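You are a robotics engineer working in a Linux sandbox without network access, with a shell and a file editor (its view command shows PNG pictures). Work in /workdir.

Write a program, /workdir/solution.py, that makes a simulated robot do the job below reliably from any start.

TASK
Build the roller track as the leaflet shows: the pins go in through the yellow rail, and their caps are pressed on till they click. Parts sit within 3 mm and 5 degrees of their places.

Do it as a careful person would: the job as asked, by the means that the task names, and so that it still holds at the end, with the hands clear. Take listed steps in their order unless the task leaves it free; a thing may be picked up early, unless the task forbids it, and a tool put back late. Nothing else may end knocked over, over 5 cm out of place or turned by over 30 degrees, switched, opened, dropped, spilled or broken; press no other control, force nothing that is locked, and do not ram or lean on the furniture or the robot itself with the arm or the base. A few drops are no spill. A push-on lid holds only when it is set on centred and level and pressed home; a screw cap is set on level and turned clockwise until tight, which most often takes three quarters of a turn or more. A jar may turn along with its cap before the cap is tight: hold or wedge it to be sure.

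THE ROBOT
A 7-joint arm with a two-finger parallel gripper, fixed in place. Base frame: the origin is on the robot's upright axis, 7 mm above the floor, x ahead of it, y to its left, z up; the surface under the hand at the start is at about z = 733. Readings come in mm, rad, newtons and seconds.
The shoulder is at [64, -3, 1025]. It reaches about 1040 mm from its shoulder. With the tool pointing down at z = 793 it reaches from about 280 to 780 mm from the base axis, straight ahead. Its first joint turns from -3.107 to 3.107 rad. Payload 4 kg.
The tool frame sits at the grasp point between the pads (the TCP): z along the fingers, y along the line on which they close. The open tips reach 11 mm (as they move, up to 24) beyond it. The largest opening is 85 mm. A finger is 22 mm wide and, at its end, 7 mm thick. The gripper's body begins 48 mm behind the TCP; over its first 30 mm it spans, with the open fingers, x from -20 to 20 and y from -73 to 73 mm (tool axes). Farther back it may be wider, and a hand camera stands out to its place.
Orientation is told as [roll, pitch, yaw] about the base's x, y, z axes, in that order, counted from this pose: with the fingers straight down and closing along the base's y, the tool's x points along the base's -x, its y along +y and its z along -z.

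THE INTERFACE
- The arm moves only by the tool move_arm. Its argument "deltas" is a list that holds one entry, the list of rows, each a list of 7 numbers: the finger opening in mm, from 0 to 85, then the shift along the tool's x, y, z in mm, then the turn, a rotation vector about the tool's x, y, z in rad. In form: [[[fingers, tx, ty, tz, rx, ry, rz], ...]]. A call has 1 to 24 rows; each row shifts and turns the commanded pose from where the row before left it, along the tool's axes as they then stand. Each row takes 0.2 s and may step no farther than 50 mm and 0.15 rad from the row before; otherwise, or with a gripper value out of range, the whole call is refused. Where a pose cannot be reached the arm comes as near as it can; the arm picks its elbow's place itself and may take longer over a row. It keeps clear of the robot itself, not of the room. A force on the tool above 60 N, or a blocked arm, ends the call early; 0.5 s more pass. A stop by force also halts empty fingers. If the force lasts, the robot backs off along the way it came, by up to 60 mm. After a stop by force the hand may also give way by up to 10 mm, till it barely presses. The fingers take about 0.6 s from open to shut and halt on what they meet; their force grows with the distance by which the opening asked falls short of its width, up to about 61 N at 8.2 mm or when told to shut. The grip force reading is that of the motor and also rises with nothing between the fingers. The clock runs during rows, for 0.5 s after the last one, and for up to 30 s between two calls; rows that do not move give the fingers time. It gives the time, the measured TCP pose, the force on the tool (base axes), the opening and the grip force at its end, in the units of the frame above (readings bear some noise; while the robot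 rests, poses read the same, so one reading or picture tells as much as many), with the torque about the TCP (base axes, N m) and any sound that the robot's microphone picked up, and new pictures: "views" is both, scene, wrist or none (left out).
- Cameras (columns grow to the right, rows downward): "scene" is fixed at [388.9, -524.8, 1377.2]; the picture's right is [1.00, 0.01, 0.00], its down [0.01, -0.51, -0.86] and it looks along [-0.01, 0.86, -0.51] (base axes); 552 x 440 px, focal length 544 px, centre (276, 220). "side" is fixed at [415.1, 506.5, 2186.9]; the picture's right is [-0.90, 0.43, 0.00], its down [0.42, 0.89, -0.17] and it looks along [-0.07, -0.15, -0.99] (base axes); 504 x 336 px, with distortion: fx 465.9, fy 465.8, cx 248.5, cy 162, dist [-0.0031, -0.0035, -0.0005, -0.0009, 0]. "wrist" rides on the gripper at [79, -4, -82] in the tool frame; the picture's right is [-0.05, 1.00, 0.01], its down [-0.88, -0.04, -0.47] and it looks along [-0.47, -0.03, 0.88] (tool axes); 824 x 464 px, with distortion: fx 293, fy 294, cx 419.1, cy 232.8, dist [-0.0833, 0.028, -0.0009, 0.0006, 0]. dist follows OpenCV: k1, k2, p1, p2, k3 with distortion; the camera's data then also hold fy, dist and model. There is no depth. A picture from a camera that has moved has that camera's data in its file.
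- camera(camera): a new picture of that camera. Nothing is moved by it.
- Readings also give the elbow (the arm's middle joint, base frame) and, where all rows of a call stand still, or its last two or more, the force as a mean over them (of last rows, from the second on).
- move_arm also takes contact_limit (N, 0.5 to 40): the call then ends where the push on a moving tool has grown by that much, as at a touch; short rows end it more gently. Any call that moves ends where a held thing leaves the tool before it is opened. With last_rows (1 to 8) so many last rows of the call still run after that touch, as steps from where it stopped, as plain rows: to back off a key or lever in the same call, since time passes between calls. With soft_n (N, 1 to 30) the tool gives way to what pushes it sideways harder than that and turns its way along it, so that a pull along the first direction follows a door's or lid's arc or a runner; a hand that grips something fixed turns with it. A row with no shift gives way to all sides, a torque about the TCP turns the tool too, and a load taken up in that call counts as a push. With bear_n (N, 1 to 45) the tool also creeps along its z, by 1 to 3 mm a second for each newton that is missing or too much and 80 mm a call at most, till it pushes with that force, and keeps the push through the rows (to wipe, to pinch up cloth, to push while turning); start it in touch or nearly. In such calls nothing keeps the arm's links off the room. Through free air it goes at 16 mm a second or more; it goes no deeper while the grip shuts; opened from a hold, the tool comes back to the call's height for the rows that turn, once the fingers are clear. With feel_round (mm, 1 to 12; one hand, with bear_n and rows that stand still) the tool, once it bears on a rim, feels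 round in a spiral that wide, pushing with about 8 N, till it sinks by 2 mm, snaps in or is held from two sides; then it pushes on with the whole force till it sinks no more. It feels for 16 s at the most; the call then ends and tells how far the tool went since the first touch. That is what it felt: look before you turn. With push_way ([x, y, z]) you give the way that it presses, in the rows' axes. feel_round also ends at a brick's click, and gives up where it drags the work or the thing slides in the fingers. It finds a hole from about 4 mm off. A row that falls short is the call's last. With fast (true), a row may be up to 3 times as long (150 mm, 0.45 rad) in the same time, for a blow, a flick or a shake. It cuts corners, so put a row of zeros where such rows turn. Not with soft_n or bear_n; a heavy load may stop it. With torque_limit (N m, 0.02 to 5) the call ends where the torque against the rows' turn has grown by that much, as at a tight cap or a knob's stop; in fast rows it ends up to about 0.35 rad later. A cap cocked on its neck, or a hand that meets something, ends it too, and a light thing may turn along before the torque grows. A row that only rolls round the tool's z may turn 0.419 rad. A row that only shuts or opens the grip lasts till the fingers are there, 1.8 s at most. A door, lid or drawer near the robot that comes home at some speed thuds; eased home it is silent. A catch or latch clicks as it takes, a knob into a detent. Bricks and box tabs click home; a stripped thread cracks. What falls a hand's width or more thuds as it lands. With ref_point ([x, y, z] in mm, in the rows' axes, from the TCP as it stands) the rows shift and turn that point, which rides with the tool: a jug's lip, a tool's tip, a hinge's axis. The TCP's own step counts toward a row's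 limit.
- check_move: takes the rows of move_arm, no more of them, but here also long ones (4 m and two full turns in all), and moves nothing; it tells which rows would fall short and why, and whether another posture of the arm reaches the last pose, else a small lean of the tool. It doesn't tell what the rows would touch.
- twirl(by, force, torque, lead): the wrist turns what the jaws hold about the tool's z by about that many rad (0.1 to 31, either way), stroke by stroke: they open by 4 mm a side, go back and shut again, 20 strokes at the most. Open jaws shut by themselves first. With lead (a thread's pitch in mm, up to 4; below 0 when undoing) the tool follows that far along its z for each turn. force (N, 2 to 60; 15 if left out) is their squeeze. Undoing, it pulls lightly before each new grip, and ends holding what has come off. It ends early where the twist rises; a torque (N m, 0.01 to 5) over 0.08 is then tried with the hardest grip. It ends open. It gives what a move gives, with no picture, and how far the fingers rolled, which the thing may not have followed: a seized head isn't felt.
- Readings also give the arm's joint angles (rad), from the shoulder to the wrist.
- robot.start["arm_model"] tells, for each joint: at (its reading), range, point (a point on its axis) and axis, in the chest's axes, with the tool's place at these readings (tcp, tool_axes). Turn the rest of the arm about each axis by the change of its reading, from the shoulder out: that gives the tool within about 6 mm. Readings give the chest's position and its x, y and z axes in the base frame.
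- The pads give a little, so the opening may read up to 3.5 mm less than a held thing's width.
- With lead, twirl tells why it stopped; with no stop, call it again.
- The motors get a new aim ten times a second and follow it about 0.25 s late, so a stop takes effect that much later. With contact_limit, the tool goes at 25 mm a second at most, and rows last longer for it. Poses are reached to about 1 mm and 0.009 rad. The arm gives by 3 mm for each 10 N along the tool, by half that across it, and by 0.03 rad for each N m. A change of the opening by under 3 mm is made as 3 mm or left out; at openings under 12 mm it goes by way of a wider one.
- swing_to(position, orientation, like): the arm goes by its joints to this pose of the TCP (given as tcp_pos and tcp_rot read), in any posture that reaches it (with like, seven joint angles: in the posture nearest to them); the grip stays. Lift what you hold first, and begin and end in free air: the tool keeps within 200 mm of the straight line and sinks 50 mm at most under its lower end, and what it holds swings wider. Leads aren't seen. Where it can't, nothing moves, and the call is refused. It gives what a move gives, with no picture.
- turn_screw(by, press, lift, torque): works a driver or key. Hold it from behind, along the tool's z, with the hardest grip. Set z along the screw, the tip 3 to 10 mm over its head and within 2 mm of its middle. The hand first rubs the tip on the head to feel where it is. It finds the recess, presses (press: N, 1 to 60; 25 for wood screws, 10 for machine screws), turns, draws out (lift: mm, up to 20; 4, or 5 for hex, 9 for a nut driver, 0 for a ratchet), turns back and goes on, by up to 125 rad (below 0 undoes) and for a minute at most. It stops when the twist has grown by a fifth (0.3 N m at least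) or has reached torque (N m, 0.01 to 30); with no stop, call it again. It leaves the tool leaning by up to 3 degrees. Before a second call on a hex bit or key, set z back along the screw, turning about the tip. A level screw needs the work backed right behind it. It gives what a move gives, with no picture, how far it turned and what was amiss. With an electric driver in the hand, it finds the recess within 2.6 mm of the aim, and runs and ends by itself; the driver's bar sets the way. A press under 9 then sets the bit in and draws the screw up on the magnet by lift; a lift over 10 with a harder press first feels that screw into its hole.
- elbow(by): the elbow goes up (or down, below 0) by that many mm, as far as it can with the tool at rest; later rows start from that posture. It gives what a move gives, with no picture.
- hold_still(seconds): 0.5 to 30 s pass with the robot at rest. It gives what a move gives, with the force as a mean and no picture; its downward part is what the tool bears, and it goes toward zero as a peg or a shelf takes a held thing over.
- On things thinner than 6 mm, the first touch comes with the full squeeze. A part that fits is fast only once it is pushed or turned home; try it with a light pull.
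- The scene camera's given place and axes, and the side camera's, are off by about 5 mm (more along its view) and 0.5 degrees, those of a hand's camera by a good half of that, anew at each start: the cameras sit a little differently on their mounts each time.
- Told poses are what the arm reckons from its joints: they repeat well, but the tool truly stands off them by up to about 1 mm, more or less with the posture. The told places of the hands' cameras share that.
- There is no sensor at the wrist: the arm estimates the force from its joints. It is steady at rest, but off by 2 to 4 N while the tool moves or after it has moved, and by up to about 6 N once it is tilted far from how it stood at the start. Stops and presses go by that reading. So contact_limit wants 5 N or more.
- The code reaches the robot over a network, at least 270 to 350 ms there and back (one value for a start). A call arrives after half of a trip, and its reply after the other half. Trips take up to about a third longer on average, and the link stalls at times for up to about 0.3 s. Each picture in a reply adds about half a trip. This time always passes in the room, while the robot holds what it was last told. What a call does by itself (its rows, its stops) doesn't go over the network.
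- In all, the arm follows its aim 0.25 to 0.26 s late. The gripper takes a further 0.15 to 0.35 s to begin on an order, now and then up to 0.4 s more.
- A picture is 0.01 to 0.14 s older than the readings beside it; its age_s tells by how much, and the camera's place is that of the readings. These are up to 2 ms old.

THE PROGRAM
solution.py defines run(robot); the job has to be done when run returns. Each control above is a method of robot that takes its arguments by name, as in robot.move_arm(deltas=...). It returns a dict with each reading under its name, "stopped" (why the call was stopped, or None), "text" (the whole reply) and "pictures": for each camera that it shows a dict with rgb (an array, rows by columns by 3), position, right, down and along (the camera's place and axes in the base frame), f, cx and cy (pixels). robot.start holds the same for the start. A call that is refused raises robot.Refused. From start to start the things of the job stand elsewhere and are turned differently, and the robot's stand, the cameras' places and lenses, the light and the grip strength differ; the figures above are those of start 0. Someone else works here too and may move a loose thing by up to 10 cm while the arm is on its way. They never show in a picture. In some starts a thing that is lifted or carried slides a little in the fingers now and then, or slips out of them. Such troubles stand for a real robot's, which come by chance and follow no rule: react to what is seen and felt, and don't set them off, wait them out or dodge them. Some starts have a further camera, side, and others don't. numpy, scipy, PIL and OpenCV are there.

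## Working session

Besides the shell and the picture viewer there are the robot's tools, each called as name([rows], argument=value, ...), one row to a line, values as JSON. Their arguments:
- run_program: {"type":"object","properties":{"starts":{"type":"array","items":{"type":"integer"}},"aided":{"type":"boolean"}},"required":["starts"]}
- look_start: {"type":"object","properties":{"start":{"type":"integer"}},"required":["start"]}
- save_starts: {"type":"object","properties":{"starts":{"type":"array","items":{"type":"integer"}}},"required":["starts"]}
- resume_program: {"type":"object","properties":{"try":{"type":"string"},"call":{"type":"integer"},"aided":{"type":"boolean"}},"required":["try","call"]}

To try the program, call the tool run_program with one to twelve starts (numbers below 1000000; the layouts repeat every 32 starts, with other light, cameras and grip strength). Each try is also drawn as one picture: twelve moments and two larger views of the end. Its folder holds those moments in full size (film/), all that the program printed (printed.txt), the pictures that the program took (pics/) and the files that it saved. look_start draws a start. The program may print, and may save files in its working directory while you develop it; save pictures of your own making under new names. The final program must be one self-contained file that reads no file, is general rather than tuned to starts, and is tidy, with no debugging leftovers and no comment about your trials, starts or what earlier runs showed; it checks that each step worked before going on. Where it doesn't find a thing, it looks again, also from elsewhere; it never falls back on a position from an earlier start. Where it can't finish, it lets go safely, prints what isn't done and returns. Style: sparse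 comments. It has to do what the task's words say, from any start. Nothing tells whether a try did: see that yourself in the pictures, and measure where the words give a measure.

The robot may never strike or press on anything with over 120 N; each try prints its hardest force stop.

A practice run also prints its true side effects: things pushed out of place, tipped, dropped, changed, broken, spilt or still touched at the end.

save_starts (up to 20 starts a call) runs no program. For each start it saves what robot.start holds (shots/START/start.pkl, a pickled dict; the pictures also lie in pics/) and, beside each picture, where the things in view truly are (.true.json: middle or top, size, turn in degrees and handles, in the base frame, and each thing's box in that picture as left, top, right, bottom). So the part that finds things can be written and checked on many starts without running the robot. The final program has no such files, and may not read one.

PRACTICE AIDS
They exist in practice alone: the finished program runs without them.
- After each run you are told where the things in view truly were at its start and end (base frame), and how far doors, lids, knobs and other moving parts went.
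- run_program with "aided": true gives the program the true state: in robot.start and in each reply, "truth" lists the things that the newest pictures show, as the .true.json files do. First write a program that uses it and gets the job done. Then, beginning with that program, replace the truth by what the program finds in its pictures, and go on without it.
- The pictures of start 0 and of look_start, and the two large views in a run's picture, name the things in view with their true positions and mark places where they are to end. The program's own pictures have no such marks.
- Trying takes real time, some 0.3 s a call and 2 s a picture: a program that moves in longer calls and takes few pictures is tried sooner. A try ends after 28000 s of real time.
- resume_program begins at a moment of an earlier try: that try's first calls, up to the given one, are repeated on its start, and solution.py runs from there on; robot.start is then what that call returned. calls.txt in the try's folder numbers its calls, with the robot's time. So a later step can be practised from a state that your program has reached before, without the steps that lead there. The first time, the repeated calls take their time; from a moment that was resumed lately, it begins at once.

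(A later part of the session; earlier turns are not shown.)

View /workdir/runs/027_start152/film.png

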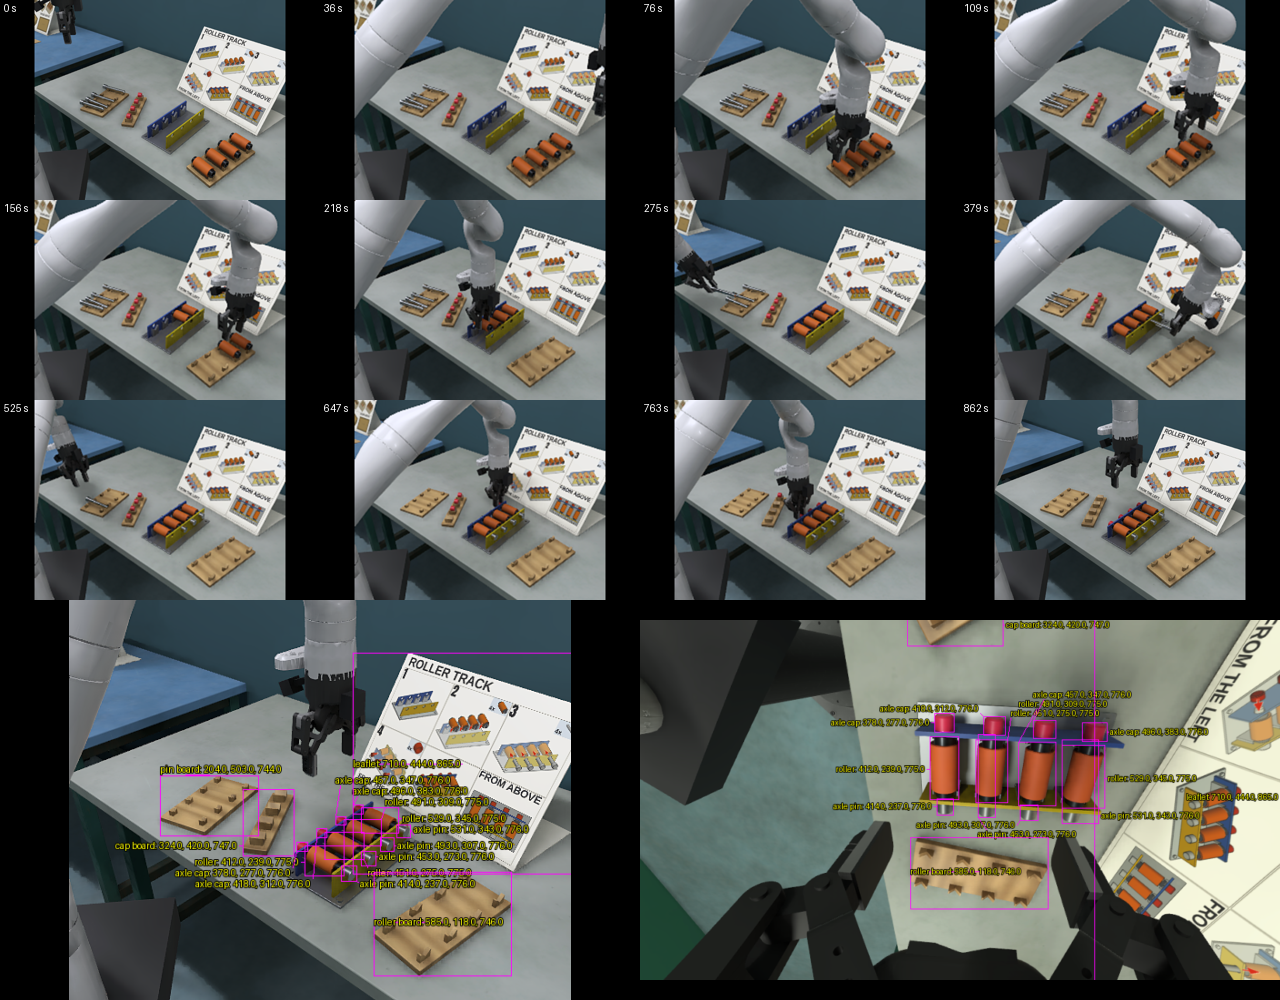

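run_program(starts=[135,136,137,138,139,140,141,150,156,158,155,143], aided=true)

```text
start 135: the program ran to its end; ended at 763 s after 403 calls; force stops 0; side effects: none; picture: runs/028_start135/film.png
truly, at the start (base frame, mm): roller middle [254.0, 576.0, 779.0], turned 36.0 degrees; axle pin middle [620.0, 99.0, 772.0], turned -126.0 degrees; roller middle [300.0, 611.0, 779.0], turned 27.0 degrees; axle pin middle [657.0, 131.0, 772.0], turned -126.0 degrees; roller middle [347.0, 647.0, 779.0], turned 36.0 degrees; axle pin middle [693.0, 163.0, 772.0], turned -126.0 degrees; roller middle [393.0, 682.0, 779.0], turned 36.0 degrees; axle pin middle [730.0, 196.0, 772.0], turned -126.0 degrees; axle cap middle [356.0, 392.0, 779.0], turned 14.0 degrees; axle cap middle [399.0, 416.0, 779.0], turned 82.0 degrees; axle cap middle [443.0, 440.0, 779.0], turned 82.0 degrees; axle cap middle [487.0, 464.0, 779.0], turned 82.0 degrees; pin board middle [670.0, 153.0, 756.0], turned -49.0 degrees
truly, at the end (base frame, mm): roller middle [598.0, 410.0, 787.0], turned 52.0 degrees; axle pin middle [600.0, 409.0, 788.0], turned 52.0 degrees; roller middle [565.0, 369.0, 787.0], turned 52.0 degrees; axle pin middle [567.0, 367.0, 788.0], turned 52.0 degrees; roller middle [533.0, 327.0, 787.0], turned 52.0 degrees; axle pin middle [535.0, 326.0, 788.0], turned 52.0 degrees; roller middle [500.0, 286.0, 787.0], turned 51.0 degrees; axle pin middle [502.0, 285.0, 788.0], turned 51.0 degrees; axle cap middle [558.0, 442.0, 788.0], turned -129.0 degrees; axle cap middle [526.0, 401.0, 788.0], turned -133.0 degrees; axle cap middle [493.0, 359.0, 788.0], turned -129.0 degrees; axle cap middle [460.0, 318.0, 788.0], turned 52.0 degrees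; cap board middle [421.0, 428.0, 759.0], turned -61.0 degrees; pin board middle [670.0, 153.0, 756.0], turned -49.0 degrees; leaflet middle [839.0, 495.0, 871.0], turned -33.0 degrees; roller board middle [323.0, 629.0, 758.0], turned -53.0 degrees
The track is built: four rollers, four pins, and four caps that clicked.
calls 404 pics 95 time 762.8 cpu 27

start 136: the program ran to its end; ended at 923 s after 458 calls; force stops 0; side effects: none; picture: runs/028_start136/film.png
truly, at the start (base frame, mm): roller middle [288.0, 452.0, 767.0], turned 62.0 degrees; axle pin middle [763.0, 26.0, 760.0], turned -76.0 degrees; roller middle [318.0, 506.0, 767.0], turned -118.0 degrees; axle pin middle [774.0, 76.0, 760.0], turned -12.0 degrees; roller middle [347.0, 560.0, 767.0], turned 67.0 degrees; axle pin middle [785.0, 127.0, 760.0], turned -12.0 degrees; roller middle [376.0, 615.0, 767.0], turned -118.0 degrees; axle pin middle [796.0, 178.0, 760.0], turned -14.0 degrees; axle cap middle [404.0, 334.0, 764.0], turned -56.0 degrees; axle cap middle [425.0, 381.0, 764.0], turned -22.0 degrees; axle cap middle [445.0, 428.0, 764.0], turned -115.0 degrees; axle cap middle [466.0, 476.0, 764.0], turned -115.0 degrees; pin board middle [772.0, 103.0, 744.0], turned -12.0 degrees
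truly, at the end (base frame, mm): roller middle [637.0, 366.0, 776.0], turned 47.0 degrees; axle pin middle [639.0, 364.0, 777.0], turned 47.0 degrees; roller middle [599.0, 325.0, 776.0], turned 48.0 degrees; axle pin middle [602.0, 323.0, 777.0], turned 48.0 degrees; roller middle [562.0, 283.0, 776.0], turned 47.0 degrees; axle pin middle [564.0, 281.0, 777.0], turned 47.0 degrees; roller middle [524.0, 242.0, 776.0], turned 48.0 degrees; axle pin middle [526.0, 240.0, 777.0], turned 48.0 degrees; axle cap middle [597.0, 403.0, 777.0], turned 47.0 degrees; axle cap middle [560.0, 361.0, 777.0], turned 48.0 degrees; axle cap middle [522.0, 320.0, 777.0], turned 47.0 degrees; axle cap middle [484.0, 278.0, 777.0], turned -132.0 degrees; cap board middle [434.0, 404.0, 745.0], turned -23.0 degrees; pin board middle [772.0, 103.0, 744.0], turned -13.0 degrees; leaflet middle [788.0, 531.0, 855.0], turned -29.0 degrees; roller board middle [332.0, 533.0, 746.0], turned -28.0 degrees
Setback: the pin is not felt at home
Setback: the pin is not felt at home
Setback: the pin is not felt at home
Setback: the part slipped out of the fingers
The track is built: four rollers, four pins, and four caps that clicked.
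calls 459 pics 110 time 923.1 cpu 36

start 137: the program ran to its end; ended at 800 s after 397 calls; force stops 0; side effects: none; picture: runs/028_start137/film.png
truly, at the start (base frame, mm): roller middle [729.0, 63.0, 775.0], turned -146.0 degrees; axle pin middle [389.0, 453.0, 768.0], turned -54.0 degrees; roller middle [778.0, 97.0, 775.0], turned 40.0 degrees; axle pin middle [432.0, 478.0, 768.0], turned -64.0 degrees; roller middle [827.0, 130.0, 775.0], turned -146.0 degrees; axle pin middle [474.0, 504.0, 768.0], turned -54.0 degrees; roller middle [877.0, 163.0, 775.0], turned 36.0 degrees; axle pin middle [517.0, 529.0, 768.0], turned -64.0 degrees; axle cap middle [489.0, 320.0, 772.0], turned -26.0 degrees; axle cap middle [529.0, 353.0, 772.0], turned -16.0 degrees; axle cap middle [569.0, 386.0, 772.0], turned -86.0 degrees; axle cap middle [609.0, 419.0, 772.0], turned -76.0 degrees; pin board middle [449.0, 498.0, 752.0], turned -59.0 degrees
truly, at the end (base frame, mm): roller middle [676.0, 281.0, 783.0], turned 40.0 degrees; axle pin middle [678.0, 278.0, 784.0], turned 40.0 degrees; roller middle [635.0, 246.0, 783.0], turned 40.0 degrees; axle pin middle [637.0, 244.0, 784.0], turned 40.0 degrees; roller middle [595.0, 210.0, 783.0], turned 41.0 degrees; axle pin middle [597.0, 208.0, 784.0], turned 41.0 degrees; roller middle [554.0, 176.0, 783.0], turned 41.0 degrees; axle pin middle [556.0, 173.0, 784.0], turned 41.0 degrees; axle cap middle [643.0, 320.0, 784.0], turned 41.0 degrees; axle cap middle [602.0, 285.0, 784.0], turned -140.0 degrees; axle cap middle [561.0, 250.0, 784.0], turned -140.0 degrees; axle cap middle [520.0, 215.0, 784.0], turned -140.0 degrees; cap board middle [551.0, 371.0, 753.0], turned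 -51.0 degrees; roller board middle [803.0, 114.0, 754.0], turned -56.0 degrees; pin board middle [449.0, 498.0, 752.0], turned -59.0 degrees; leaflet middle [916.0, 437.0, 876.0], turned -51.0 degrees
The track is built: four rollers, four pins, and four caps that clicked.
calls 398 pics 95 time 799.5 cpu 52

start 138: the program ran to its end; ended at 830 s after 398 calls; force stops 0; side effects: none; picture: runs/028_start138/film.png
truly, at the start (base frame, mm): roller middle [691.0, 57.0, 779.0], turned -143.0 degrees; axle pin middle [238.0, 492.0, 773.0], turned 96.0 degrees; roller middle [643.0, 25.0, 779.0], turned 33.0 degrees; axle pin middle [193.0, 476.0, 773.0], turned 109.0 degrees; roller middle [595.0, -7.0, 779.0], turned -145.0 degrees; axle pin middle [147.0, 461.0, 773.0], turned 109.0 degrees; roller middle [547.0, -38.0, 779.0], turned 33.0 degrees; axle pin middle [98.0, 460.0, 773.0], turned -159.0 degrees; axle cap middle [298.0, 387.0, 777.0], turned -122.0 degrees; axle cap middle [322.0, 427.0, 777.0], turned -122.0 degrees; axle cap middle [347.0, 466.0, 777.0], turned -122.0 degrees; axle cap middle [372.0, 506.0, 777.0], turned -122.0 degrees; roller board middle [619.0, 9.0, 759.0], turned 124.0 degrees; cap board middle [335.0, 447.0, 759.0], turned -32.0 degrees
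truly, at the end (base frame, mm): roller middle [384.0, 188.0, 787.0], turned 41.0 degrees; axle pin middle [386.0, 186.0, 788.0], turned 41.0 degrees; roller middle [424.0, 222.0, 787.0], turned 41.0 degrees; axle pin middle [426.0, 220.0, 788.0], turned 41.0 degrees; roller middle [463.0, 256.0, 787.0], turned 41.0 degrees; axle pin middle [465.0, 254.0, 788.0], turned 41.0 degrees; roller middle [503.0, 290.0, 787.0], turned 41.0 degrees; axle pin middle [505.0, 287.0, 788.0], turned 41.0 degrees; axle cap middle [470.0, 327.0, 788.0], turned 41.0 degrees; axle cap middle [431.0, 294.0, 788.0], turned -139.0 degrees; axle cap middle [391.0, 260.0, 788.0], turned -140.0 degrees; axle cap middle [352.0, 226.0, 788.0], turned 41.0 degrees; cap board middle [335.0, 447.0, 759.0], turned -32.0 degrees; roller board middle [618.0, 9.0, 759.0], turned 124.0 degrees; pin board middle [172.0, 461.0, 757.0], turned 109.0 degrees; leaflet middle [785.0, 368.0, 881.0], turned -46.0 degrees
The track is built: four rollers, four pins, and four caps that clicked.
calls 399 pics 95 time 829.6 cpu 38

start 139: the program ran to its end; ended at 766 s after 398 calls; force stops 0; side effects: none; picture: runs/028_start139/film.png
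truly, at the start (base frame, mm): roller middle [205.0, 508.0, 767.0], turned -114.0 degrees; axle pin middle [582.0, 109.0, 761.0], turned -30.0 degrees; roller middle [231.0, 559.0, 767.0], turned -117.0 degrees; axle pin middle [606.0, 151.0, 761.0], turned -27.0 degrees; roller middle [257.0, 610.0, 767.0], turned -118.0 degrees; axle pin middle [630.0, 193.0, 761.0], turned -32.0 degrees; roller middle [284.0, 660.0, 767.0], turned 59.0 degrees; axle pin middle [654.0, 234.0, 761.0], turned -30.0 degrees; axle cap middle [410.0, 418.0, 767.0], turned 77.0 degrees; axle cap middle [414.0, 467.0, 767.0], turned -94.0 degrees; axle cap middle [418.0, 517.0, 767.0], turned -94.0 degrees; axle cap middle [423.0, 566.0, 767.0], turned -94.0 degrees; cap board middle [415.0, 492.0, 748.0], turned -5.0 degrees; roller board middle [244.0, 584.0, 747.0], turned -27.0 degrees
truly, at the end (base frame, mm): roller middle [520.0, 377.0, 776.0], turned 47.0 degrees; axle pin middle [522.0, 375.0, 776.0], turned 47.0 degrees; roller middle [484.0, 339.0, 776.0], turned 47.0 degrees; axle pin middle [486.0, 337.0, 776.0], turned 47.0 degrees; roller middle [449.0, 301.0, 776.0], turned 47.0 degrees; axle pin middle [451.0, 299.0, 776.0], turned 47.0 degrees; roller middle [413.0, 263.0, 776.0], turned 47.0 degrees; axle pin middle [416.0, 261.0, 776.0], turned 47.0 degrees; axle cap middle [483.0, 411.0, 776.0], turned -136.0 degrees; axle cap middle [447.0, 373.0, 776.0], turned -134.0 degrees; axle cap middle [412.0, 335.0, 776.0], turned -133.0 degrees; axle cap middle [377.0, 297.0, 776.0], turned 47.0 degrees; cap board middle [415.0, 493.0, 748.0], turned -5.0 degrees; pin board middle [612.0, 176.0, 745.0], turned -29.0 degrees; roller board middle [244.0, 584.0, 747.0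], turned -27.0 degrees; leaflet middle [630.0, 633.0, 874.0], turned -49.0 degrees
The track is built: four rollers, four pins, and four caps that clicked.
calls 399 pics 97 time 765.2 cpu 33

start 140: the program ran to its end; ended at 828 s after 404 calls; force stops 0; side effects: none; picture: runs/028_start140/film.png
truly, at the start (base frame, mm): roller middle [540.0, 110.0, 770.0], turned -136.0 degrees; axle pin middle [171.0, 475.0, 764.0], turned -85.0 degrees; roller middle [584.0, 150.0, 770.0], turned -137.0 degrees; axle pin middle [204.0, 513.0, 764.0], turned -52.0 degrees; roller middle [628.0, 190.0, 770.0], turned -135.0 degrees; axle pin middle [250.0, 541.0, 764.0], turned -161.0 degrees; roller middle [672.0, 231.0, 770.0], turned -136.0 degrees; axle pin middle [270.0, 587.0, 764.0], turned 2.0 degrees; axle cap middle [300.0, 297.0, 770.0], turned -149.0 degrees; axle cap middle [325.0, 335.0, 770.0], turned -125.0 degrees; axle cap middle [350.0, 373.0, 770.0], turned -125.0 degrees; axle cap middle [375.0, 411.0, 770.0], turned 4.0 degrees; cap board middle [337.0, 354.0, 750.0], turned -33.0 degrees; pin board middle [215.0, 537.0, 748.0], turned -42.0 degrees
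truly, at the end (base frame, mm): roller middle [507.0, 347.0, 779.0], turned 40.0 degrees; axle pin middle [509.0, 344.0, 780.0], turned 40.0 degrees; roller middle [466.0, 312.0, 779.0], turned 40.0 degrees; axle pin middle [468.0, 309.0, 780.0], turned 40.0 degrees; roller middle [425.0, 277.0, 779.0], turned 40.0 degrees; axle pin middle [427.0, 275.0, 780.0], turned 40.0 degrees; roller middle [383.0, 243.0, 779.0], turned 40.0 degrees; axle pin middle [385.0, 240.0, 780.0], turned 40.0 degrees; axle cap middle [474.0, 386.0, 780.0], turned 40.0 degrees; axle cap middle [433.0, 351.0, 780.0], turned 40.0 degrees; axle cap middle [391.0, 317.0, 780.0], turned 41.0 degrees; axle cap middle [350.0, 282.0, 780.0], turned -140.0 degrees; cap board middle [337.0, 353.0, 750.0], turned -33.0 degrees; roller board middle [606.0, 170.0, 750.0], turned -47.0 degrees; pin board middle [215.0, 537.0, 748.0], turned -42.0 degrees; leaflet middle [737.0, 476.0, 879.0], turned -59.0 degrees
The track is built: four rollers, four pins, and four caps that clicked.
calls 405 pics 95 time 827.9 cpu 53

start 141: the program ran to its end; ended at 816 s after 399 calls; force stops 0; side effects: none; picture: runs/028_start141/film.png
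truly, at the start (base frame, mm): roller middle [216.0, 523.0, 771.0], turned 132.0 degrees; axle pin middle [722.0, 128.0, 763.0], turned -27.0 degrees; roller middle [262.0, 564.0, 771.0], turned -143.0 degrees; axle pin middle [747.0, 173.0, 763.0], turned -27.0 degrees; roller middle [307.0, 605.0, 771.0], turned -133.0 degrees; axle pin middle [772.0, 218.0, 763.0], turned -31.0 degrees; roller middle [353.0, 646.0, 771.0], turned -48.0 degrees; axle pin middle [797.0, 264.0, 763.0], turned -31.0 degrees; axle cap middle [379.0, 420.0, 770.0], turned -102.0 degrees; axle cap middle [392.0, 466.0, 770.0], turned -107.0 degrees; axle cap middle [405.0, 513.0, 770.0], turned -105.0 degrees; axle cap middle [419.0, 559.0, 770.0], turned -105.0 degrees; roller board middle [284.0, 584.0, 749.0], turned -48.0 degrees; cap board middle [398.0, 490.0, 749.0], turned -16.0 degrees
truly, at the end (base frame, mm): roller middle [561.0, 459.0, 779.0], turned 44.0 degrees; axle pin middle [563.0, 457.0, 780.0], turned 44.0 degrees; roller middle [521.0, 420.0, 779.0], turned 44.0 degrees; axle pin middle [523.0, 418.0, 780.0], turned 44.0 degrees; roller middle [441.0, 343.0, 779.0], turned 44.0 degrees; axle pin middle [483.0, 379.0, 780.0], turned 44.0 degrees; roller middle [481.0, 382.0, 779.0], turned 44.0 degrees; axle pin middle [443.0, 341.0, 780.0], turned 44.0 degrees; axle cap middle [524.0, 497.0, 780.0], turned -136.0 degrees; axle cap middle [484.0, 458.0, 780.0], turned -136.0 degrees; axle cap middle [444.0, 420.0, 780.0], turned -136.0 degrees; axle cap middle [404.0, 382.0, 780.0], turned 44.0 degrees; cap board middle [398.0, 489.0, 749.0], turned -16.0 degrees; leaflet middle [684.0, 606.0, 873.0], turned -58.0 degrees; roller board middle [283.0, 583.0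, 749.0], turned -48.0 degrees; pin board middle [752.0, 200.0, 747.0], turned -29.0 degrees
The track is built: four rollers, four pins, and four caps that clicked.
calls 400 pics 98 time 815.9 cpu 29

start 150: the program ran to its end; ended at 792 s after 389 calls; force stops 0; side effects: none; picture: runs/028_start150/film.png
truly, at the start (base frame, mm): roller middle [221.0, 642.0, 767.0], turned 54.0 degrees; axle pin middle [623.0, 151.0, 760.0], turned -35.0 degrees; roller middle [258.0, 691.0, 767.0], turned 54.0 degrees; axle pin middle [653.0, 193.0, 760.0], turned -35.0 degrees; roller middle [295.0, 740.0, 767.0], turned -125.0 degrees; axle pin middle [682.0, 236.0, 760.0], turned -35.0 degrees; roller middle [332.0, 789.0, 767.0], turned 54.0 degrees; axle pin middle [711.0, 278.0, 760.0], turned -35.0 degrees; axle cap middle [291.0, 427.0, 765.0], turned 148.0 degrees; axle cap middle [310.0, 470.0, 765.0], turned 145.0 degrees; axle cap middle [328.0, 513.0, 765.0], turned 168.0 degrees; axle cap middle [347.0, 556.0, 765.0], turned 137.0 degrees; pin board middle [661.0, 219.0, 744.0], turned -35.0 degrees
truly, at the end (base frame, mm): roller middle [509.0, 459.0, 776.0], turned 46.0 degrees; axle pin middle [511.0, 457.0, 777.0], turned 46.0 degrees; roller middle [471.0, 419.0, 776.0], turned 46.0 degrees; axle pin middle [473.0, 417.0, 777.0], turned 46.0 degrees; roller middle [432.0, 379.0, 776.0], turned 46.0 degrees; axle pin middle [435.0, 377.0, 777.0], turned 46.0 degrees; roller middle [394.0, 339.0, 776.0], turned 46.0 degrees; axle pin middle [397.0, 337.0, 777.0], turned 46.0 degrees; axle cap middle [471.0, 496.0, 777.0], turned 48.0 degrees; axle cap middle [432.0, 456.0, 777.0], turned 47.0 degrees; axle cap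 middle [394.0, 416.0, 777.0], turned 47.0 degrees; axle cap middle [356.0, 376.0, 777.0], turned 47.0 degrees; cap board middle [319.0, 492.0, 745.0], turned -24.0 degrees; leaflet middle [601.0, 634.0, 861.0], turned -49.0 degrees; pin board middle [661.0, 219.0, 744.0], turned -35.0 degrees; roller board middle [277.0, 715.0, 746.0], turned -37.0 degrees
The track is built: four rollers, four pins, and four caps that clicked.
calls 390 pics 95 time 792.1 cpu 24

start 156: the program ran to its end; ended at 806 s after 394 calls; force stops 0; side effects: none; picture: runs/028_start156/film.png
truly, at the start (base frame, mm): roller middle [206.0, 533.0, 770.0], turned 80.0 degrees; axle pin middle [682.0, 265.0, 763.0], turned -46.0 degrees; roller middle [216.0, 591.0, 770.0], turned 81.0 degrees; axle pin middle [717.0, 300.0, 763.0], turned -46.0 degrees; roller middle [226.0, 649.0, 770.0], turned 78.0 degrees; axle pin middle [753.0, 334.0, 763.0], turned -46.0 degrees; roller middle [236.0, 708.0, 770.0], turned 80.0 degrees; axle pin middle [788.0, 369.0, 763.0], turned -46.0 degrees; axle cap middle [292.0, 462.0, 770.0], turned 28.0 degrees; axle cap middle [330.0, 496.0, 770.0], turned 40.0 degrees; axle cap middle [368.0, 530.0, 770.0], turned 40.0 degrees; axle cap middle [406.0, 563.0, 770.0], turned 40.0 degrees; cap board middle [348.0, 513.0, 750.0], turned -48.0 degrees; roller board middle [221.0, 620.0, 749.0], turned -10.0 degrees
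truly, at the end (base frame, mm): roller middle [550.0, 508.0, 779.0], turned 52.0 degrees; axle pin middle [553.0, 506.0, 779.0], turned 52.0 degrees; roller middle [517.0, 466.0, 779.0], turned 52.0 degrees; axle pin middle [519.0, 464.0, 779.0], turned 52.0 degrees; roller middle [484.0, 424.0, 779.0], turned 52.0 degrees; axle pin middle [486.0, 422.0, 779.0], turned 52.0 degrees; roller middle [451.0, 382.0, 779.0], turned 52.0 degrees; axle pin middle [453.0, 380.0, 779.0], turned 52.0 degrees; axle cap middle [510.0, 539.0, 779.0], turned -128.0 degrees; axle cap middle [477.0, 498.0, 779.0], turned 53.0 degrees; axle cap middle [444.0, 456.0, 779.0], turned 52.0 degrees; axle cap middle [411.0, 414.0, 779.0], turned 52.0 degrees; cap board middle [348.0, 513.0, 750.0], turned -48.0 degrees; pin board middle [729.0, 322.0, 748.0], turned -46.0 degrees; leaflet middle [571.0, 754.0, 862.0], turned -18.0 degrees; roller board middle [221.0, 620.0, 749.0], turned -10.0 degrees
The track is built: four rollers, four pins, and four caps that clicked.
calls 395 pics 95 time 805.4 cpu 28

start 158: the program ran to its end; ended at 806 s after 401 calls; force stops 0; side effects: none; picture: runs/028_start158/film.png
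truly, at the start (base frame, mm): roller middle [158.0, 537.0, 777.0], turned 69.0 degrees; axle pin middle [648.0, 266.0, 771.0], turned -75.0 degrees; roller middle [178.0, 592.0, 777.0], turned 69.0 degrees; axle pin middle [688.0, 307.0, 770.0], turned -91.0 degrees; roller middle [199.0, 648.0, 777.0], turned 68.0 degrees; axle pin middle [736.0, 321.0, 770.0], turned -58.0 degrees; roller middle [220.0, 703.0, 777.0], turned 69.0 degrees; axle pin middle [784.0, 334.0, 770.0], turned -58.0 degrees; axle cap middle [296.0, 508.0, 775.0], turned -108.0 degrees; axle cap middle [308.0, 552.0, 775.0], turned -108.0 degrees; axle cap middle [319.0, 596.0, 776.0], turned 20.0 degrees; axle cap middle [331.0, 640.0, 775.0], turned -108.0 degrees; cap board middle [313.0, 574.0, 756.0], turned -15.0 degrees; roller board middle [189.0, 620.0, 757.0], turned -20.0 degrees
truly, at the end (base frame, mm): roller middle [504.0, 512.0, 786.0], turned 50.0 degrees; axle pin middle [506.0, 510.0, 786.0], turned 50.0 degrees; roller middle [470.0, 471.0, 786.0], turned 51.0 degrees; axle pin middle [472.0, 469.0, 786.0], turned 51.0 degrees; roller middle [436.0, 430.0, 786.0], turned 51.0 degrees; axle pin middle [438.0, 428.0, 786.0], turned 51.0 degrees; roller middle [402.0, 388.0, 786.0], turned 51.0 degrees; axle pin middle [404.0, 386.0, 786.0], turned 51.0 degrees; axle cap middle [464.0, 545.0, 786.0], turned -130.0 degrees; axle cap middle [430.0, 503.0, 786.0], turned 51.0 degrees; axle cap middle [396.0, 462.0, 786.0], turned 51.0 degrees; axle cap middle [362.0, 421.0, 786.0], turned 51.0 degrees; cap board middle [314.0, 576.0, 756.0], turned -15.0 degrees; roller board middle [189.0, 621.0, 757.0], turned -20.0 degrees; pin board middle [710.0, 321.0, 755.0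], turned -74.0 degrees; leaflet middle [591.0, 760.0, 869.0], turned -21.0 degrees
The track is built: four rollers, four pins, and four caps that clicked.
calls 402 pics 95 time 805.9 cpu 35

start 155: the program ran to its end; ended at 795 s after 394 calls; force stops 0; side effects: none; picture: runs/028_start155/film.png
truly, at the start (base frame, mm): roller middle [242.0, 533.0, 775.0], turned 59.0 degrees; axle pin middle [624.0, 142.0, 769.0], turned -45.0 degrees; roller middle [272.0, 583.0, 775.0], turned 59.0 degrees; axle pin middle [652.0, 182.0, 769.0], turned -26.0 degrees; roller middle [301.0, 633.0, 775.0], turned -121.0 degrees; axle pin middle [680.0, 222.0, 769.0], turned -45.0 degrees; roller middle [330.0, 683.0, 775.0], turned 59.0 degrees; axle pin middle [708.0, 261.0, 769.0], turned -26.0 degrees; axle cap middle [360.0, 462.0, 774.0], turned -66.0 degrees; axle cap middle [383.0, 500.0, 774.0], turned -120.0 degrees; axle cap middle [405.0, 539.0, 774.0], turned -120.0 degrees; axle cap middle [428.0, 577.0, 774.0], turned -120.0 degrees; cap board middle [394.0, 519.0, 755.0], turned -31.0 degrees; roller board middle [286.0, 608.0, 755.0], turned -31.0 degrees
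truly, at the end (base frame, mm): roller middle [572.0, 419.0, 784.0], turned 46.0 degrees; axle pin middle [574.0, 417.0, 784.0], turned 46.0 degrees; roller middle [535.0, 382.0, 784.0], turned 46.0 degrees; axle pin middle [537.0, 380.0, 784.0], turned 46.0 degrees; roller middle [498.0, 344.0, 784.0], turned 46.0 degrees; axle pin middle [500.0, 342.0, 784.0], turned 46.0 degrees; roller middle [462.0, 307.0, 784.0], turned 46.0 degrees; axle pin middle [464.0, 305.0, 784.0], turned 46.0 degrees; axle cap middle [536.0, 454.0, 784.0], turned -135.0 degrees; axle cap middle [499.0, 417.0, 784.0], turned -134.0 degrees; axle cap middle [462.0, 380.0, 784.0], turned 47.0 degrees; axle cap middle [426.0, 342.0, 784.0], turned 46.0 degrees; cap board middle [393.0, 519.0, 755.0], turned -31.0 degrees; pin board middle [658.0, 205.0, 753.0], turned -36.0 degrees; leaflet middle [730.0, 509.0, 867.0], turned -29.0 degrees; roller board middle [286.0, 608.0, 755.0], turned -31.0 degrees
The track is built: four rollers, four pins, and four caps that clicked.
calls 395 pics 95 time 795.2 cpu 27

start 143: the program ran to its end; ended at 832 s after 406 calls; force stops 0; side effects: none; picture: runs/028_start143/film.png
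truly, at the start (base frame, mm): roller middle [647.0, 109.0, 775.0], turned 150.0 degrees; axle pin middle [175.0, 563.0, 768.0], turned -66.0 degrees; roller middle [679.0, 159.0, 775.0], turned 57.0 degrees; axle pin middle [220.0, 584.0, 768.0], turned -66.0 degrees; roller middle [711.0, 209.0, 775.0], turned -123.0 degrees; axle pin middle [265.0, 604.0, 768.0], turned -66.0 degrees; roller middle [743.0, 259.0, 775.0], turned 57.0 degrees; axle pin middle [311.0, 625.0, 768.0], turned -66.0 degrees; axle cap middle [205.0, 394.0, 773.0], turned 13.0 degrees; axle cap middle [255.0, 405.0, 773.0], turned 13.0 degrees; axle cap middle [305.0, 416.0, 773.0], turned -100.0 degrees; axle cap middle [355.0, 427.0, 773.0], turned 13.0 degrees; cap board middle [280.0, 411.0, 754.0], turned -77.0 degrees; pin board middle [240.0, 601.0, 752.0], turned -66.0 degrees
truly, at the end (base frame, mm): roller middle [507.0, 405.0, 783.0], turned 47.0 degrees; axle pin middle [509.0, 403.0, 784.0], turned 47.0 degrees; roller middle [470.0, 366.0, 783.0], turned 46.0 degrees; axle pin middle [472.0, 364.0, 784.0], turned 46.0 degrees; roller middle [433.0, 327.0, 783.0], turned 46.0 degrees; axle pin middle [435.0, 324.0, 784.0], turned 46.0 degrees; roller middle [396.0, 287.0, 783.0], turned 47.0 degrees; axle pin middle [398.0, 285.0, 784.0], turned 46.0 degrees; axle cap middle [469.0, 440.0, 784.0], turned 47.0 degrees; axle cap middle [433.0, 401.0, 784.0], turned -134.0 degrees; axle cap middle [396.0, 362.0, 784.0], turned -134.0 degrees; axle cap middle [359.0, 323.0, 784.0], turned -134.0 degrees; cap board middle [278.0, 411.0, 754.0], turned -78.0 degrees; leaflet middle [644.0, 590.0, 867.0], turned -62.0 degrees; pin board middle [240.0, 601.0, 752.0], turned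 -66.0 degrees; roller board middle [695.0, 184.0, 754.0], turned -33.0 degrees
The track is built: four rollers, four pins, and four caps that clicked.
calls 407 pics 95 time 832.1 cpu 33
```

```bash
cd /workdir && cat > rs.sh <<'E'
for d in runs/$1_*; do echo $d $(grep -c SETBACK $d/notes.txt) rounds: $(awk '/ round /{n++} /SNAP/{printf "%d ", n; n=0}' $d/notes.txt); done
E
bash rs.sh 028; grep -n "SETBACK\|pushed\|pin in\|!!\|hold pin\|home pin" runs/028_start136/notes.txt | cut -c1-170; echo; grep -h pushed runs/02[78]_*/notes.txt | awk '{print $3}' | sort -n | awk '{a[NR]=$1} END{print a[1],a[2],a[int(NR*.1)],a[int(NR/2)],a[int(NR*.8)],a[int(NR*.9)],a[NR]}'
```

```text
runs/028_start135 0 rounds: 2 3 2 2
runs/028_start136 4 rounds: 1 2 2 2
runs/028_start137 0 rounds: 5 2 3 2
runs/028_start138 0 rounds: 3 3 2 2
runs/028_start139 0 rounds: 3 2 3 3
runs/028_start140 0 rounds: 3 4 3 4
runs/028_start141 0 rounds: 2 3 3 3
runs/028_start143 0 rounds: 2 3 2 3
runs/028_start150 0 rounds: 3 3 3 3
runs/028_start155 0 rounds: 3 3 3 3
runs/028_start156 0 rounds: 3 4 3 3
runs/028_start158 0 rounds: 5 3 3 3
41:#144 hold pin [-0.08 0.26 0.41] 0.36 <717,264,793.2 y138 s-4 @0.80 err[0.72 -0.62 0.20]> 21.50
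42:#146 pin in 13.21 (0 0) [1.2 -3.0 -1.1]
43:#147 pin in 91.57 () [4.7 -12.4 -8.0]
44:#154   !! insert_pin>push_pin_home stopped in row 11: the force on the tool changed by as much  
45:#154 pushed 12.86 [2.1 -3.2 -1.9]
46:#155   !! insert_pin>push_pin_home stopped in row 7: the force on the tool changed by as much a 
47:#155 pushed 12.20 [2.2 -2.6 -0.40]
48:#156 pushed 11.14 [4.6 -23.1 -1.6]
49:#158 SETBACK the pin is not felt at home
54:#176 hold pin [0.12 0.37 0.13] 0.05 <679,223,792.0 y137 s-4 @0.86 err[1.2 -1.2 -0.99]> 21.50
55:#180 pin in 13.80 (0 0) [1.1 -2.0 0.60]
56:#181 pin in 91.36 () [6.8 -13.7 -6.3]
57:#188   !! insert_pin>push_pin_home stopped in row 11: the force on the tool changed by as much  
58:#188 pushed 12.93 [1.2 -1.5 -1.8]
59:#189   !! insert_pin>push_pin_home stopped in row 7: the force on the tool changed by as much a 
60:#189 pushed 12.25 [1.8 -2.6 -1.4]
61:#190 pushed 11.58 [2.9 -22.3 -2.1]
62:#192 SETBACK the pin is not felt at home
67:#210 hold pin [0.04 0.14 -0.00] 0.04 <641,181,792.2 y137 s-4 @0.86 err[0.65 -0.87 0.16]> 21.50
68:#212 pin in 13.65 (0 0) [0.36 -1.6 -0.40]
69:#213 pin in 91.30 () [2.7 -13.6 -4.5]
70:#220   !! insert_pin>push_pin_home stopped in row 11: the force on the tool changed by as much  
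71:#220 pushed 13.05 [0.83 -0.46 0.10]
72:#221   !! insert_pin>push_pin_home stopped in row 8: the force on the tool changed by as much a 
73:#221 pushed 12.48 [3.0 -2.5 0.50]
74:#222 pushed -0.34 [4.0 -12.3 -0.20]
79:#242 hold pin [0.48 0.03 -0.40] -0.44 <634,173,792.6 y137 s-4 @0.86 err[0.73 -0.86 -1.4]> 21.50
80:#244 pin in 14.27 (0 0) [-1.2 -0.94 -1.4]
81:#245   !! insert_pin>push_to stopped in row 22: the force on the tool changed by as much  
82:#245 pin in 91.51 () [-0.17 -0.70 -4.3]
83:#246 pin in 91.48 () [2.2 -9.5 -6.6]
84:#253   !! insert_pin>push_pin_home stopped in row 10: the force on the tool changed by as much  
85:#253 pushed 13.68 [0.11 -0.71 -2.3]
86:#254   !! insert_pin>push_pin_home stopped in row 8: the force on the tool changed by as much a 
87:#254 pushed 13.11 [1.1 -0.47 -1.7]
88:#255 pushed 12.09 [2.3 -24.7 0.30]
89:#257 SETBACK the pin is not felt at home
95:#277   !! press_cap>push_pin_home stopped in row 13: the force on the tool changed by as much  
96:#277 pushed -0.68 [0.63 -3.4 -2.1]
106:#317 pushed -0.57 [4.1 -8.3 -3.2]
127:#387 pushed -0.14 [2.9 -9.0 -2.4]
131:#399   !! press_cap>press_all_round stopped in row 7: the held thing left the tool; the commande 
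132:#399 SETBACK the part slipped out of the fingers
139:#416 home pin 0 [0.09 -0.20 0.00] 0.64
146:#434   !! press_cap>push_pin_home stopped in row 13: the force on the tool changed by as much  
147:#434 pushed 0.18 [1.8 -1.6 1.0]

-0.68 -0.63 -0.40 0.15 0.62 12.74 13.68
```

```bash
cd /workdir && for d in runs/02[678]_*; do echo -n "${d#runs/} "; grep "pin in .* () " $d/notes.txt | awk '{printf "%s %s %s %s | ", $4,$6,$7,$8}'; echo; done; sed -n 89,165p runs/028_start136/notes.txt | cut -c1-190
```

```text
026_start14 99.32 [-1.2 -0.68 -3.0] | 98.79 [-1.1 -0.25 -4.5] | 99.48 [-0.98 -0.18 -3.8] | 99.04 [-2.1 0.06 -2.5] | 
026_start26 98.93 [-1.3 0.11 0.50] | 99.96 [-0.91 -0.38 -0.80] | 99.20 [-1.5 -1.5 -3.5] | 100.31 [-5.8 -0.30 0.40] | 
027_start130 99.96 [2.0 -0.47 -4.3] | 99.39 [2.6 0.01 -4.1] | 99.67 [1.6 0.45 -4.3] | 98.87 [2.7 0.07 -6.8] | 
027_start131 99.52 [-0.02 -0.50 -2.4] | 99.66 [0.81 -0.28 -0.50] | 99.08 [-0.02 2.3 -1.7] | 98.98 [0.34 -2.0 0.40] | 
027_start146 99.03 [0.00 2.1 0.30] | 99.00 [-0.96 0.57 0.20] | 99.69 [0.54 0.46 -0.30] | 99.69 [-0.33 -0.38 0.50] | 
027_start147 91.12 [3.9 -12.1 -4.0] | 91.19 [5.0 -10.9 -6.2] | 101.13 [4.2 0.84 -3.9] | 99.56 [0.85 1.1 -2.4] | 
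027_start148 100.04 [-2.1 0.26 -2.9] | 100.50 [-3.1 -1.9 -3.0] | 99.82 [-0.46 -2.2 -2.1] | 98.89 [-0.38 0.32 -4.0] | 
027_start149 98.51 [1.3 -2.5 -0.80] | 98.55 [-1.8 -2.4 -1.2] | 91.90 [-1.5 -10.5 -4.6] | 98.40 [1.5 -0.27 -0.10] | 
027_start152 90.98 [-4.7 -7.6 -3.1] | 99.88 [-4.5 0.33 -2.3] | 99.68 [-0.55 -0.31 -2.5] | 97.95 [-3.1 -0.80 -4.0] | 
027_start157 99.49 [0.08 -0.78 -2.2] | 99.34 [-0.01 0.99 -3.2] | 100.01 [0.21 0.07 -3.6] | 98.95 [-1.8 -0.09 -3.2] | 
028_start135 100.92 [0.89 -0.32 0.50] | 99.21 [2.2 0.46 0.00] | 90.54 [5.2 -12.5 -2.9] | 91.09 [1.2 -10.0 -3.5] | 
028_start136 91.57 [4.7 -12.4 -8.0] | 91.36 [6.8 -13.7 -6.3] | 91.30 [2.7 -13.6 -4.5] | 91.51 [-0.17 -0.70 -4.3] | 91.48 [2.2 -9.5 -6.6] | 
028_start137 91.30 [4.3 -9.2 -2.8] | 99.32 [1.0 -1.3 0.70] | 99.07 [0.59 -2.1 -1.2] | 98.65 [1.2 0.59 -2.1] | 
028_start138 98.05 [-0.79 0.16 -5.2] | 99.74 [-4.2 -1.7 -4.8] | 99.40 [1.5 -3.2 -5.2] | 99.11 [1.3 -2.8 -4.2] | 
028_start139 99.97 [-0.09 -0.63 -1.8] | 100.13 [4.3 2.0 0.80] | 99.66 [-0.34 0.51 -1.5] | 100.17 [1.3 0.95 -1.3] | 
028_start140 99.11 [3.8 -3.5 -0.80] | 99.63 [1.3 -3.2 -2.2] | 99.03 [0.01 -4.3 -3.4] | 99.39 [-3.7 -2.9 -4.9] | 
028_start141 99.85 [-1.9 -0.39 -2.3] | 91.48 [-2.0 -9.5 -1.1] | 97.33 [0.58 -0.56 -2.9] | 98.59 [1.8 0.88 -2.2] | 
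028_start143 90.57 [2.4 -9.1 -1.9] | 90.64 [2.0 -9.6 -1.0] | 90.58 [-0.11 -10.4 -4.1] | 89.74 [-2.1 -12.4 1.1] | 
028_start150 100.04 [0.85 -2.5 -3.2] | 99.63 [2.0 -3.4 -7.2] | 99.83 [0.74 -4.4 -5.0] | 99.05 [1.0 -3.3 -0.60] | 
028_start155 100.59 [3.0 -0.52 -4.9] | 100.30 [3.7 -0.24 -4.4] | 99.09 [0.34 -1.2 -2.1] | 99.63 [0.91 -0.79 -4.0] | 
028_start156 99.84 [-1.9 -1.8 -3.9] | 99.41 [-3.5 -1.6 -1.1] | 99.89 [1.3 -1.4 -1.6] | 99.12 [1.3 -1.5 -4.6] | 
028_start158 98.49 [-1.9 -0.38 -3.2] | 100.06 [-0.37 0.61 0.20] | 99.20 [-0.64 -0.01 -3.3] | 98.47 [-2.0 -0.58 -1.7] | 
#257 SETBACK the pin is not felt at home
#257 guesses cap ((0.38 [400.7 338.5]) (0.37 [418.7 382.5]) (0.38 [440.7 430.5]) (0.40 [460.7 478.5]) (0.34 [430.0 381.6]) (0.19 [552.7 254.5]))
#264 seen cap [400.7 338.5 767.1] (<404,334,764.1 y157 s0 @0.72 err[0.32 -0.18 0.10]> <424,382,764.1 y156 s-0 @0.77 err[0.86 -0.23 0.08]> <445,429,764.4 y156 s-1 @0.71 err[0.14 -0.57 0.36]>)
#266 pick cap <404,334,764.1 y157 s0 @0.75 err[0.31 -0.21 0.14]> 0.87
#266 grasp [157.1 0.00 -0.07] 0
#270 grip 22.00 21.88 35.00 [0.37 -0.27 -0.51] [1.7 0.11 -1.4]
#277   !! press_cap>push_pin_home stopped in row 13: the force on the tool changed by as much  
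#277 pushed -0.68 [0.63 -3.4 -2.1]
#282 hold cap [-0.08 -0.12 1.3] -0.69 <584,415,802.0 y317 s-1 @0.75 err[-0.06 0.76 2.0]> 22.00
#289 rests [0.68 0.06 -0.51] [-0.73 1.0 1.3]
#290 level [0.58 -0.50 -0.81] [1.7 -1.5 3.4]
#292 round 11.00 now [0.83 -2.5 -1.0] gap 2.02 [-16.6 1.6 6.6] 21.20 SNAP
#296 home cap 3 [0.53 0.21 0.00] 0.90
#303 seen cap [418.7 382.5 767.1] (<425,382,764.0 y156 s1 @0.72 err[0.11 -0.95 -0.04]> <446,429,763.6 y156 s1 @0.75 err[-0.62 -1.6 -0.36]> <466,477,764.1 y332 s4 @0.75 err[-0.09 0.63 0.09]>)
#305 pick cap <425,382,763.8 y156 s1 @0.68 err[0.19 -0.97 -0.18]> 0.72
#305 grasp [-23.8 0.00 1.2] 0
#309 grip 22.00 21.88 35.40 [0.24 -0.02 -0.25] [-0.11 1.7 -1.6]
#317 pushed -0.57 [4.1 -8.3 -3.2]
#322 hold cap [-0.10 0.14 -0.03] -0.03 <546,374,800.2 y317 s0 @0.85 err[-1.1 -0.05 -0.85]> 22.00
#327 rests [0.33 -0.03 -0.52] [1.4 2.6 3.3]
#328 level [0.12 -0.51 -1.9] [-0.85 -0.27 3.4]
#330 round 11.00 now [0.75 -2.7 0.32] gap 1.94 [-19.7 1.5 6.8] 22.00 
#331 round 11.82 now [0.61 -4.3 0.42] gap 0.30 [-22.1 3.4 3.9] 21.20 SNAP
#335 home cap 2 [-0.39 0.58 0.00] 0.98
#342 seen cap [440.7 430.5 767.1] (<445,429,764.2 y156 s-0 @0.76 err[0.39 -0.16 0.23]> <465,476,764.4 y156 s-0 @0.82 err[0.64 0.23 0.36]>)
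#344 pick cap <445,429,764.4 y156 s-0 @0.78 err[0.43 -0.20 0.43]> 0.89
#344 grasp [156.2 -0.00 0.17] 0
#350 grip 21.50 21.88 34.40 [0.47 0.45 -0.58] [2.6 1.4 2.3]
#355 hold cap [0.07 -0.44 0.20] 0.33 <509,332,800.9 y317 s0 @0.63 err[-0.18 0.75 -0.07]> 21.50
#360 rests [0.24 -0.63 -0.83] [1.1 -1.1 3.2]
#361 level [-0.13 0.00 -2.7] [1.3 -1.5 0.41]
#363 round 11.00 now [1.1 -3.3 2.0] gap 1.74 [-18.5 1.6 4.6] 21.20 
#364 round 11.82 now [0.62 -5.2 2.2] gap -0.15 [-20.6 0.63 7.1] 21.20 SNAP
#368 home cap 1 [0.12 -0.34 0.00] 0.97
#375 seen cap [460.7 478.5 767.1] (<465,476,765.5 y336 s5 @0.76 err[-0.31 1.3 1.5]>)
#377 pick cap <465,476,765.3 y156 s-5 @0.63 err[0.10 -1.2 1.3]> 0.69
#377 grasp [-23.9 0.00 -5.0] 0
#380 grip 21.50 21.88 34.50 [-0.59 0.39 -0.50] [1.4 0.18 -0.15]
#387 pushed -0.14 [2.9 -9.0 -2.4]
#392 hold cap [-0.16 0.18 -1.1] 6.57 <471,292,800.0 y317 s6 @0.83 err[-0.48 0.27 -0.04]> 21.50
#396 rests [-0.17 -0.68 -0.74] [1.4 2.3 2.8]
#397 level [-0.18 -1.0 -0.87] [1.8 -0.84 5.7]
#399   !! press_cap>press_all_round stopped in row 7: the held thing left the tool; the commande 
#399 SETBACK the part slipped out of the fingers
#416 home cap 3 [0.89 0.04 0.00] 0.87
#416 home roller 3 [-0.07 1.1 0.00] 0.66
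#416 home cap 2 [0.42 0.02 0.00] 0.90
#416 home roller 2 [-0.14 0.69 0.00] 0.68
#416 home cap 1 [0.07 -0.29 0.00] 0.97
#416 home roller 1 [-0.14 0.61 0.00] 0.68
#416 home pin 0 [0.09 -0.20 0.00] 0.64
#416 home roller 0 [-0.20 0.53 0.00] 0.73
#416 guesses cap ((1 [478.5 275.1]) (0.68 [488.7 269.1]) (0.40 [472.5 286.1]))
#422 seen cap [478.5 275.1 767.3] (<485,279,777.6 y318 s-0 @0.93 err[0.55 0.34 0.63]>)
#424 pick cap <485,279,777.7 y318 s-0 @0.93 err[0.50 0.32 0.67]> 0.94
#424 grasp [-42.2 0.00 0.37] 0
#428 grip 21.50 21.88 35.00 [0.05 0.01 -0.45] [2.0 1.3 2.3]
#434   !! press_cap>push_pin_home stopped in row 13: the force on the tool changed by as much  
#434 pushed 0.18 [1.8 -1.6 1.0]
#439 hold cap [0.01 0.61 -0.24] -0.37 <471,292,800.9 y317 s-0 @0.92 err[-0.40 0.75 0.87]> 21.50
#443 rests [0.02 -0.13 -0.31] [-0.10 1.0 4.9]
#444 level [-0.10 -0.17 -0.95] [-0.31 0.11 2.2]
#446 round 11.00 now [0.92 -3.0 -1.7] gap 2.01 [-14.4 1.4 2.3] 21.20 
#447 round 11.82 now [0.67 -4.0 0.69] gap 1.01 [-19.1 1.6 5.0] 21.20 SNAP
#451 home cap 0 [-0.17 -0.48 0.00] 0.94
#456 home cap 3 [1.1 0.14 0.00] 0.81
#456 home roller 3 [0.01 1.2 0.00] 0.66
#456 home cap 2 [0.62 -0.06 0.00] 0.96
#456 home roller 2 [-0.13 0.80 0.00] 0.59
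#456 home cap 1 [0.22 -0.27 0.00] 0.85
#456 home roller 1 [-0.04 0.74 0.00] 0.65
#456 home cap 0 [-0.10 0.01 0.00] 0.94
#456 home roller 0 [0.30 0.64 0.00] 0.72
```

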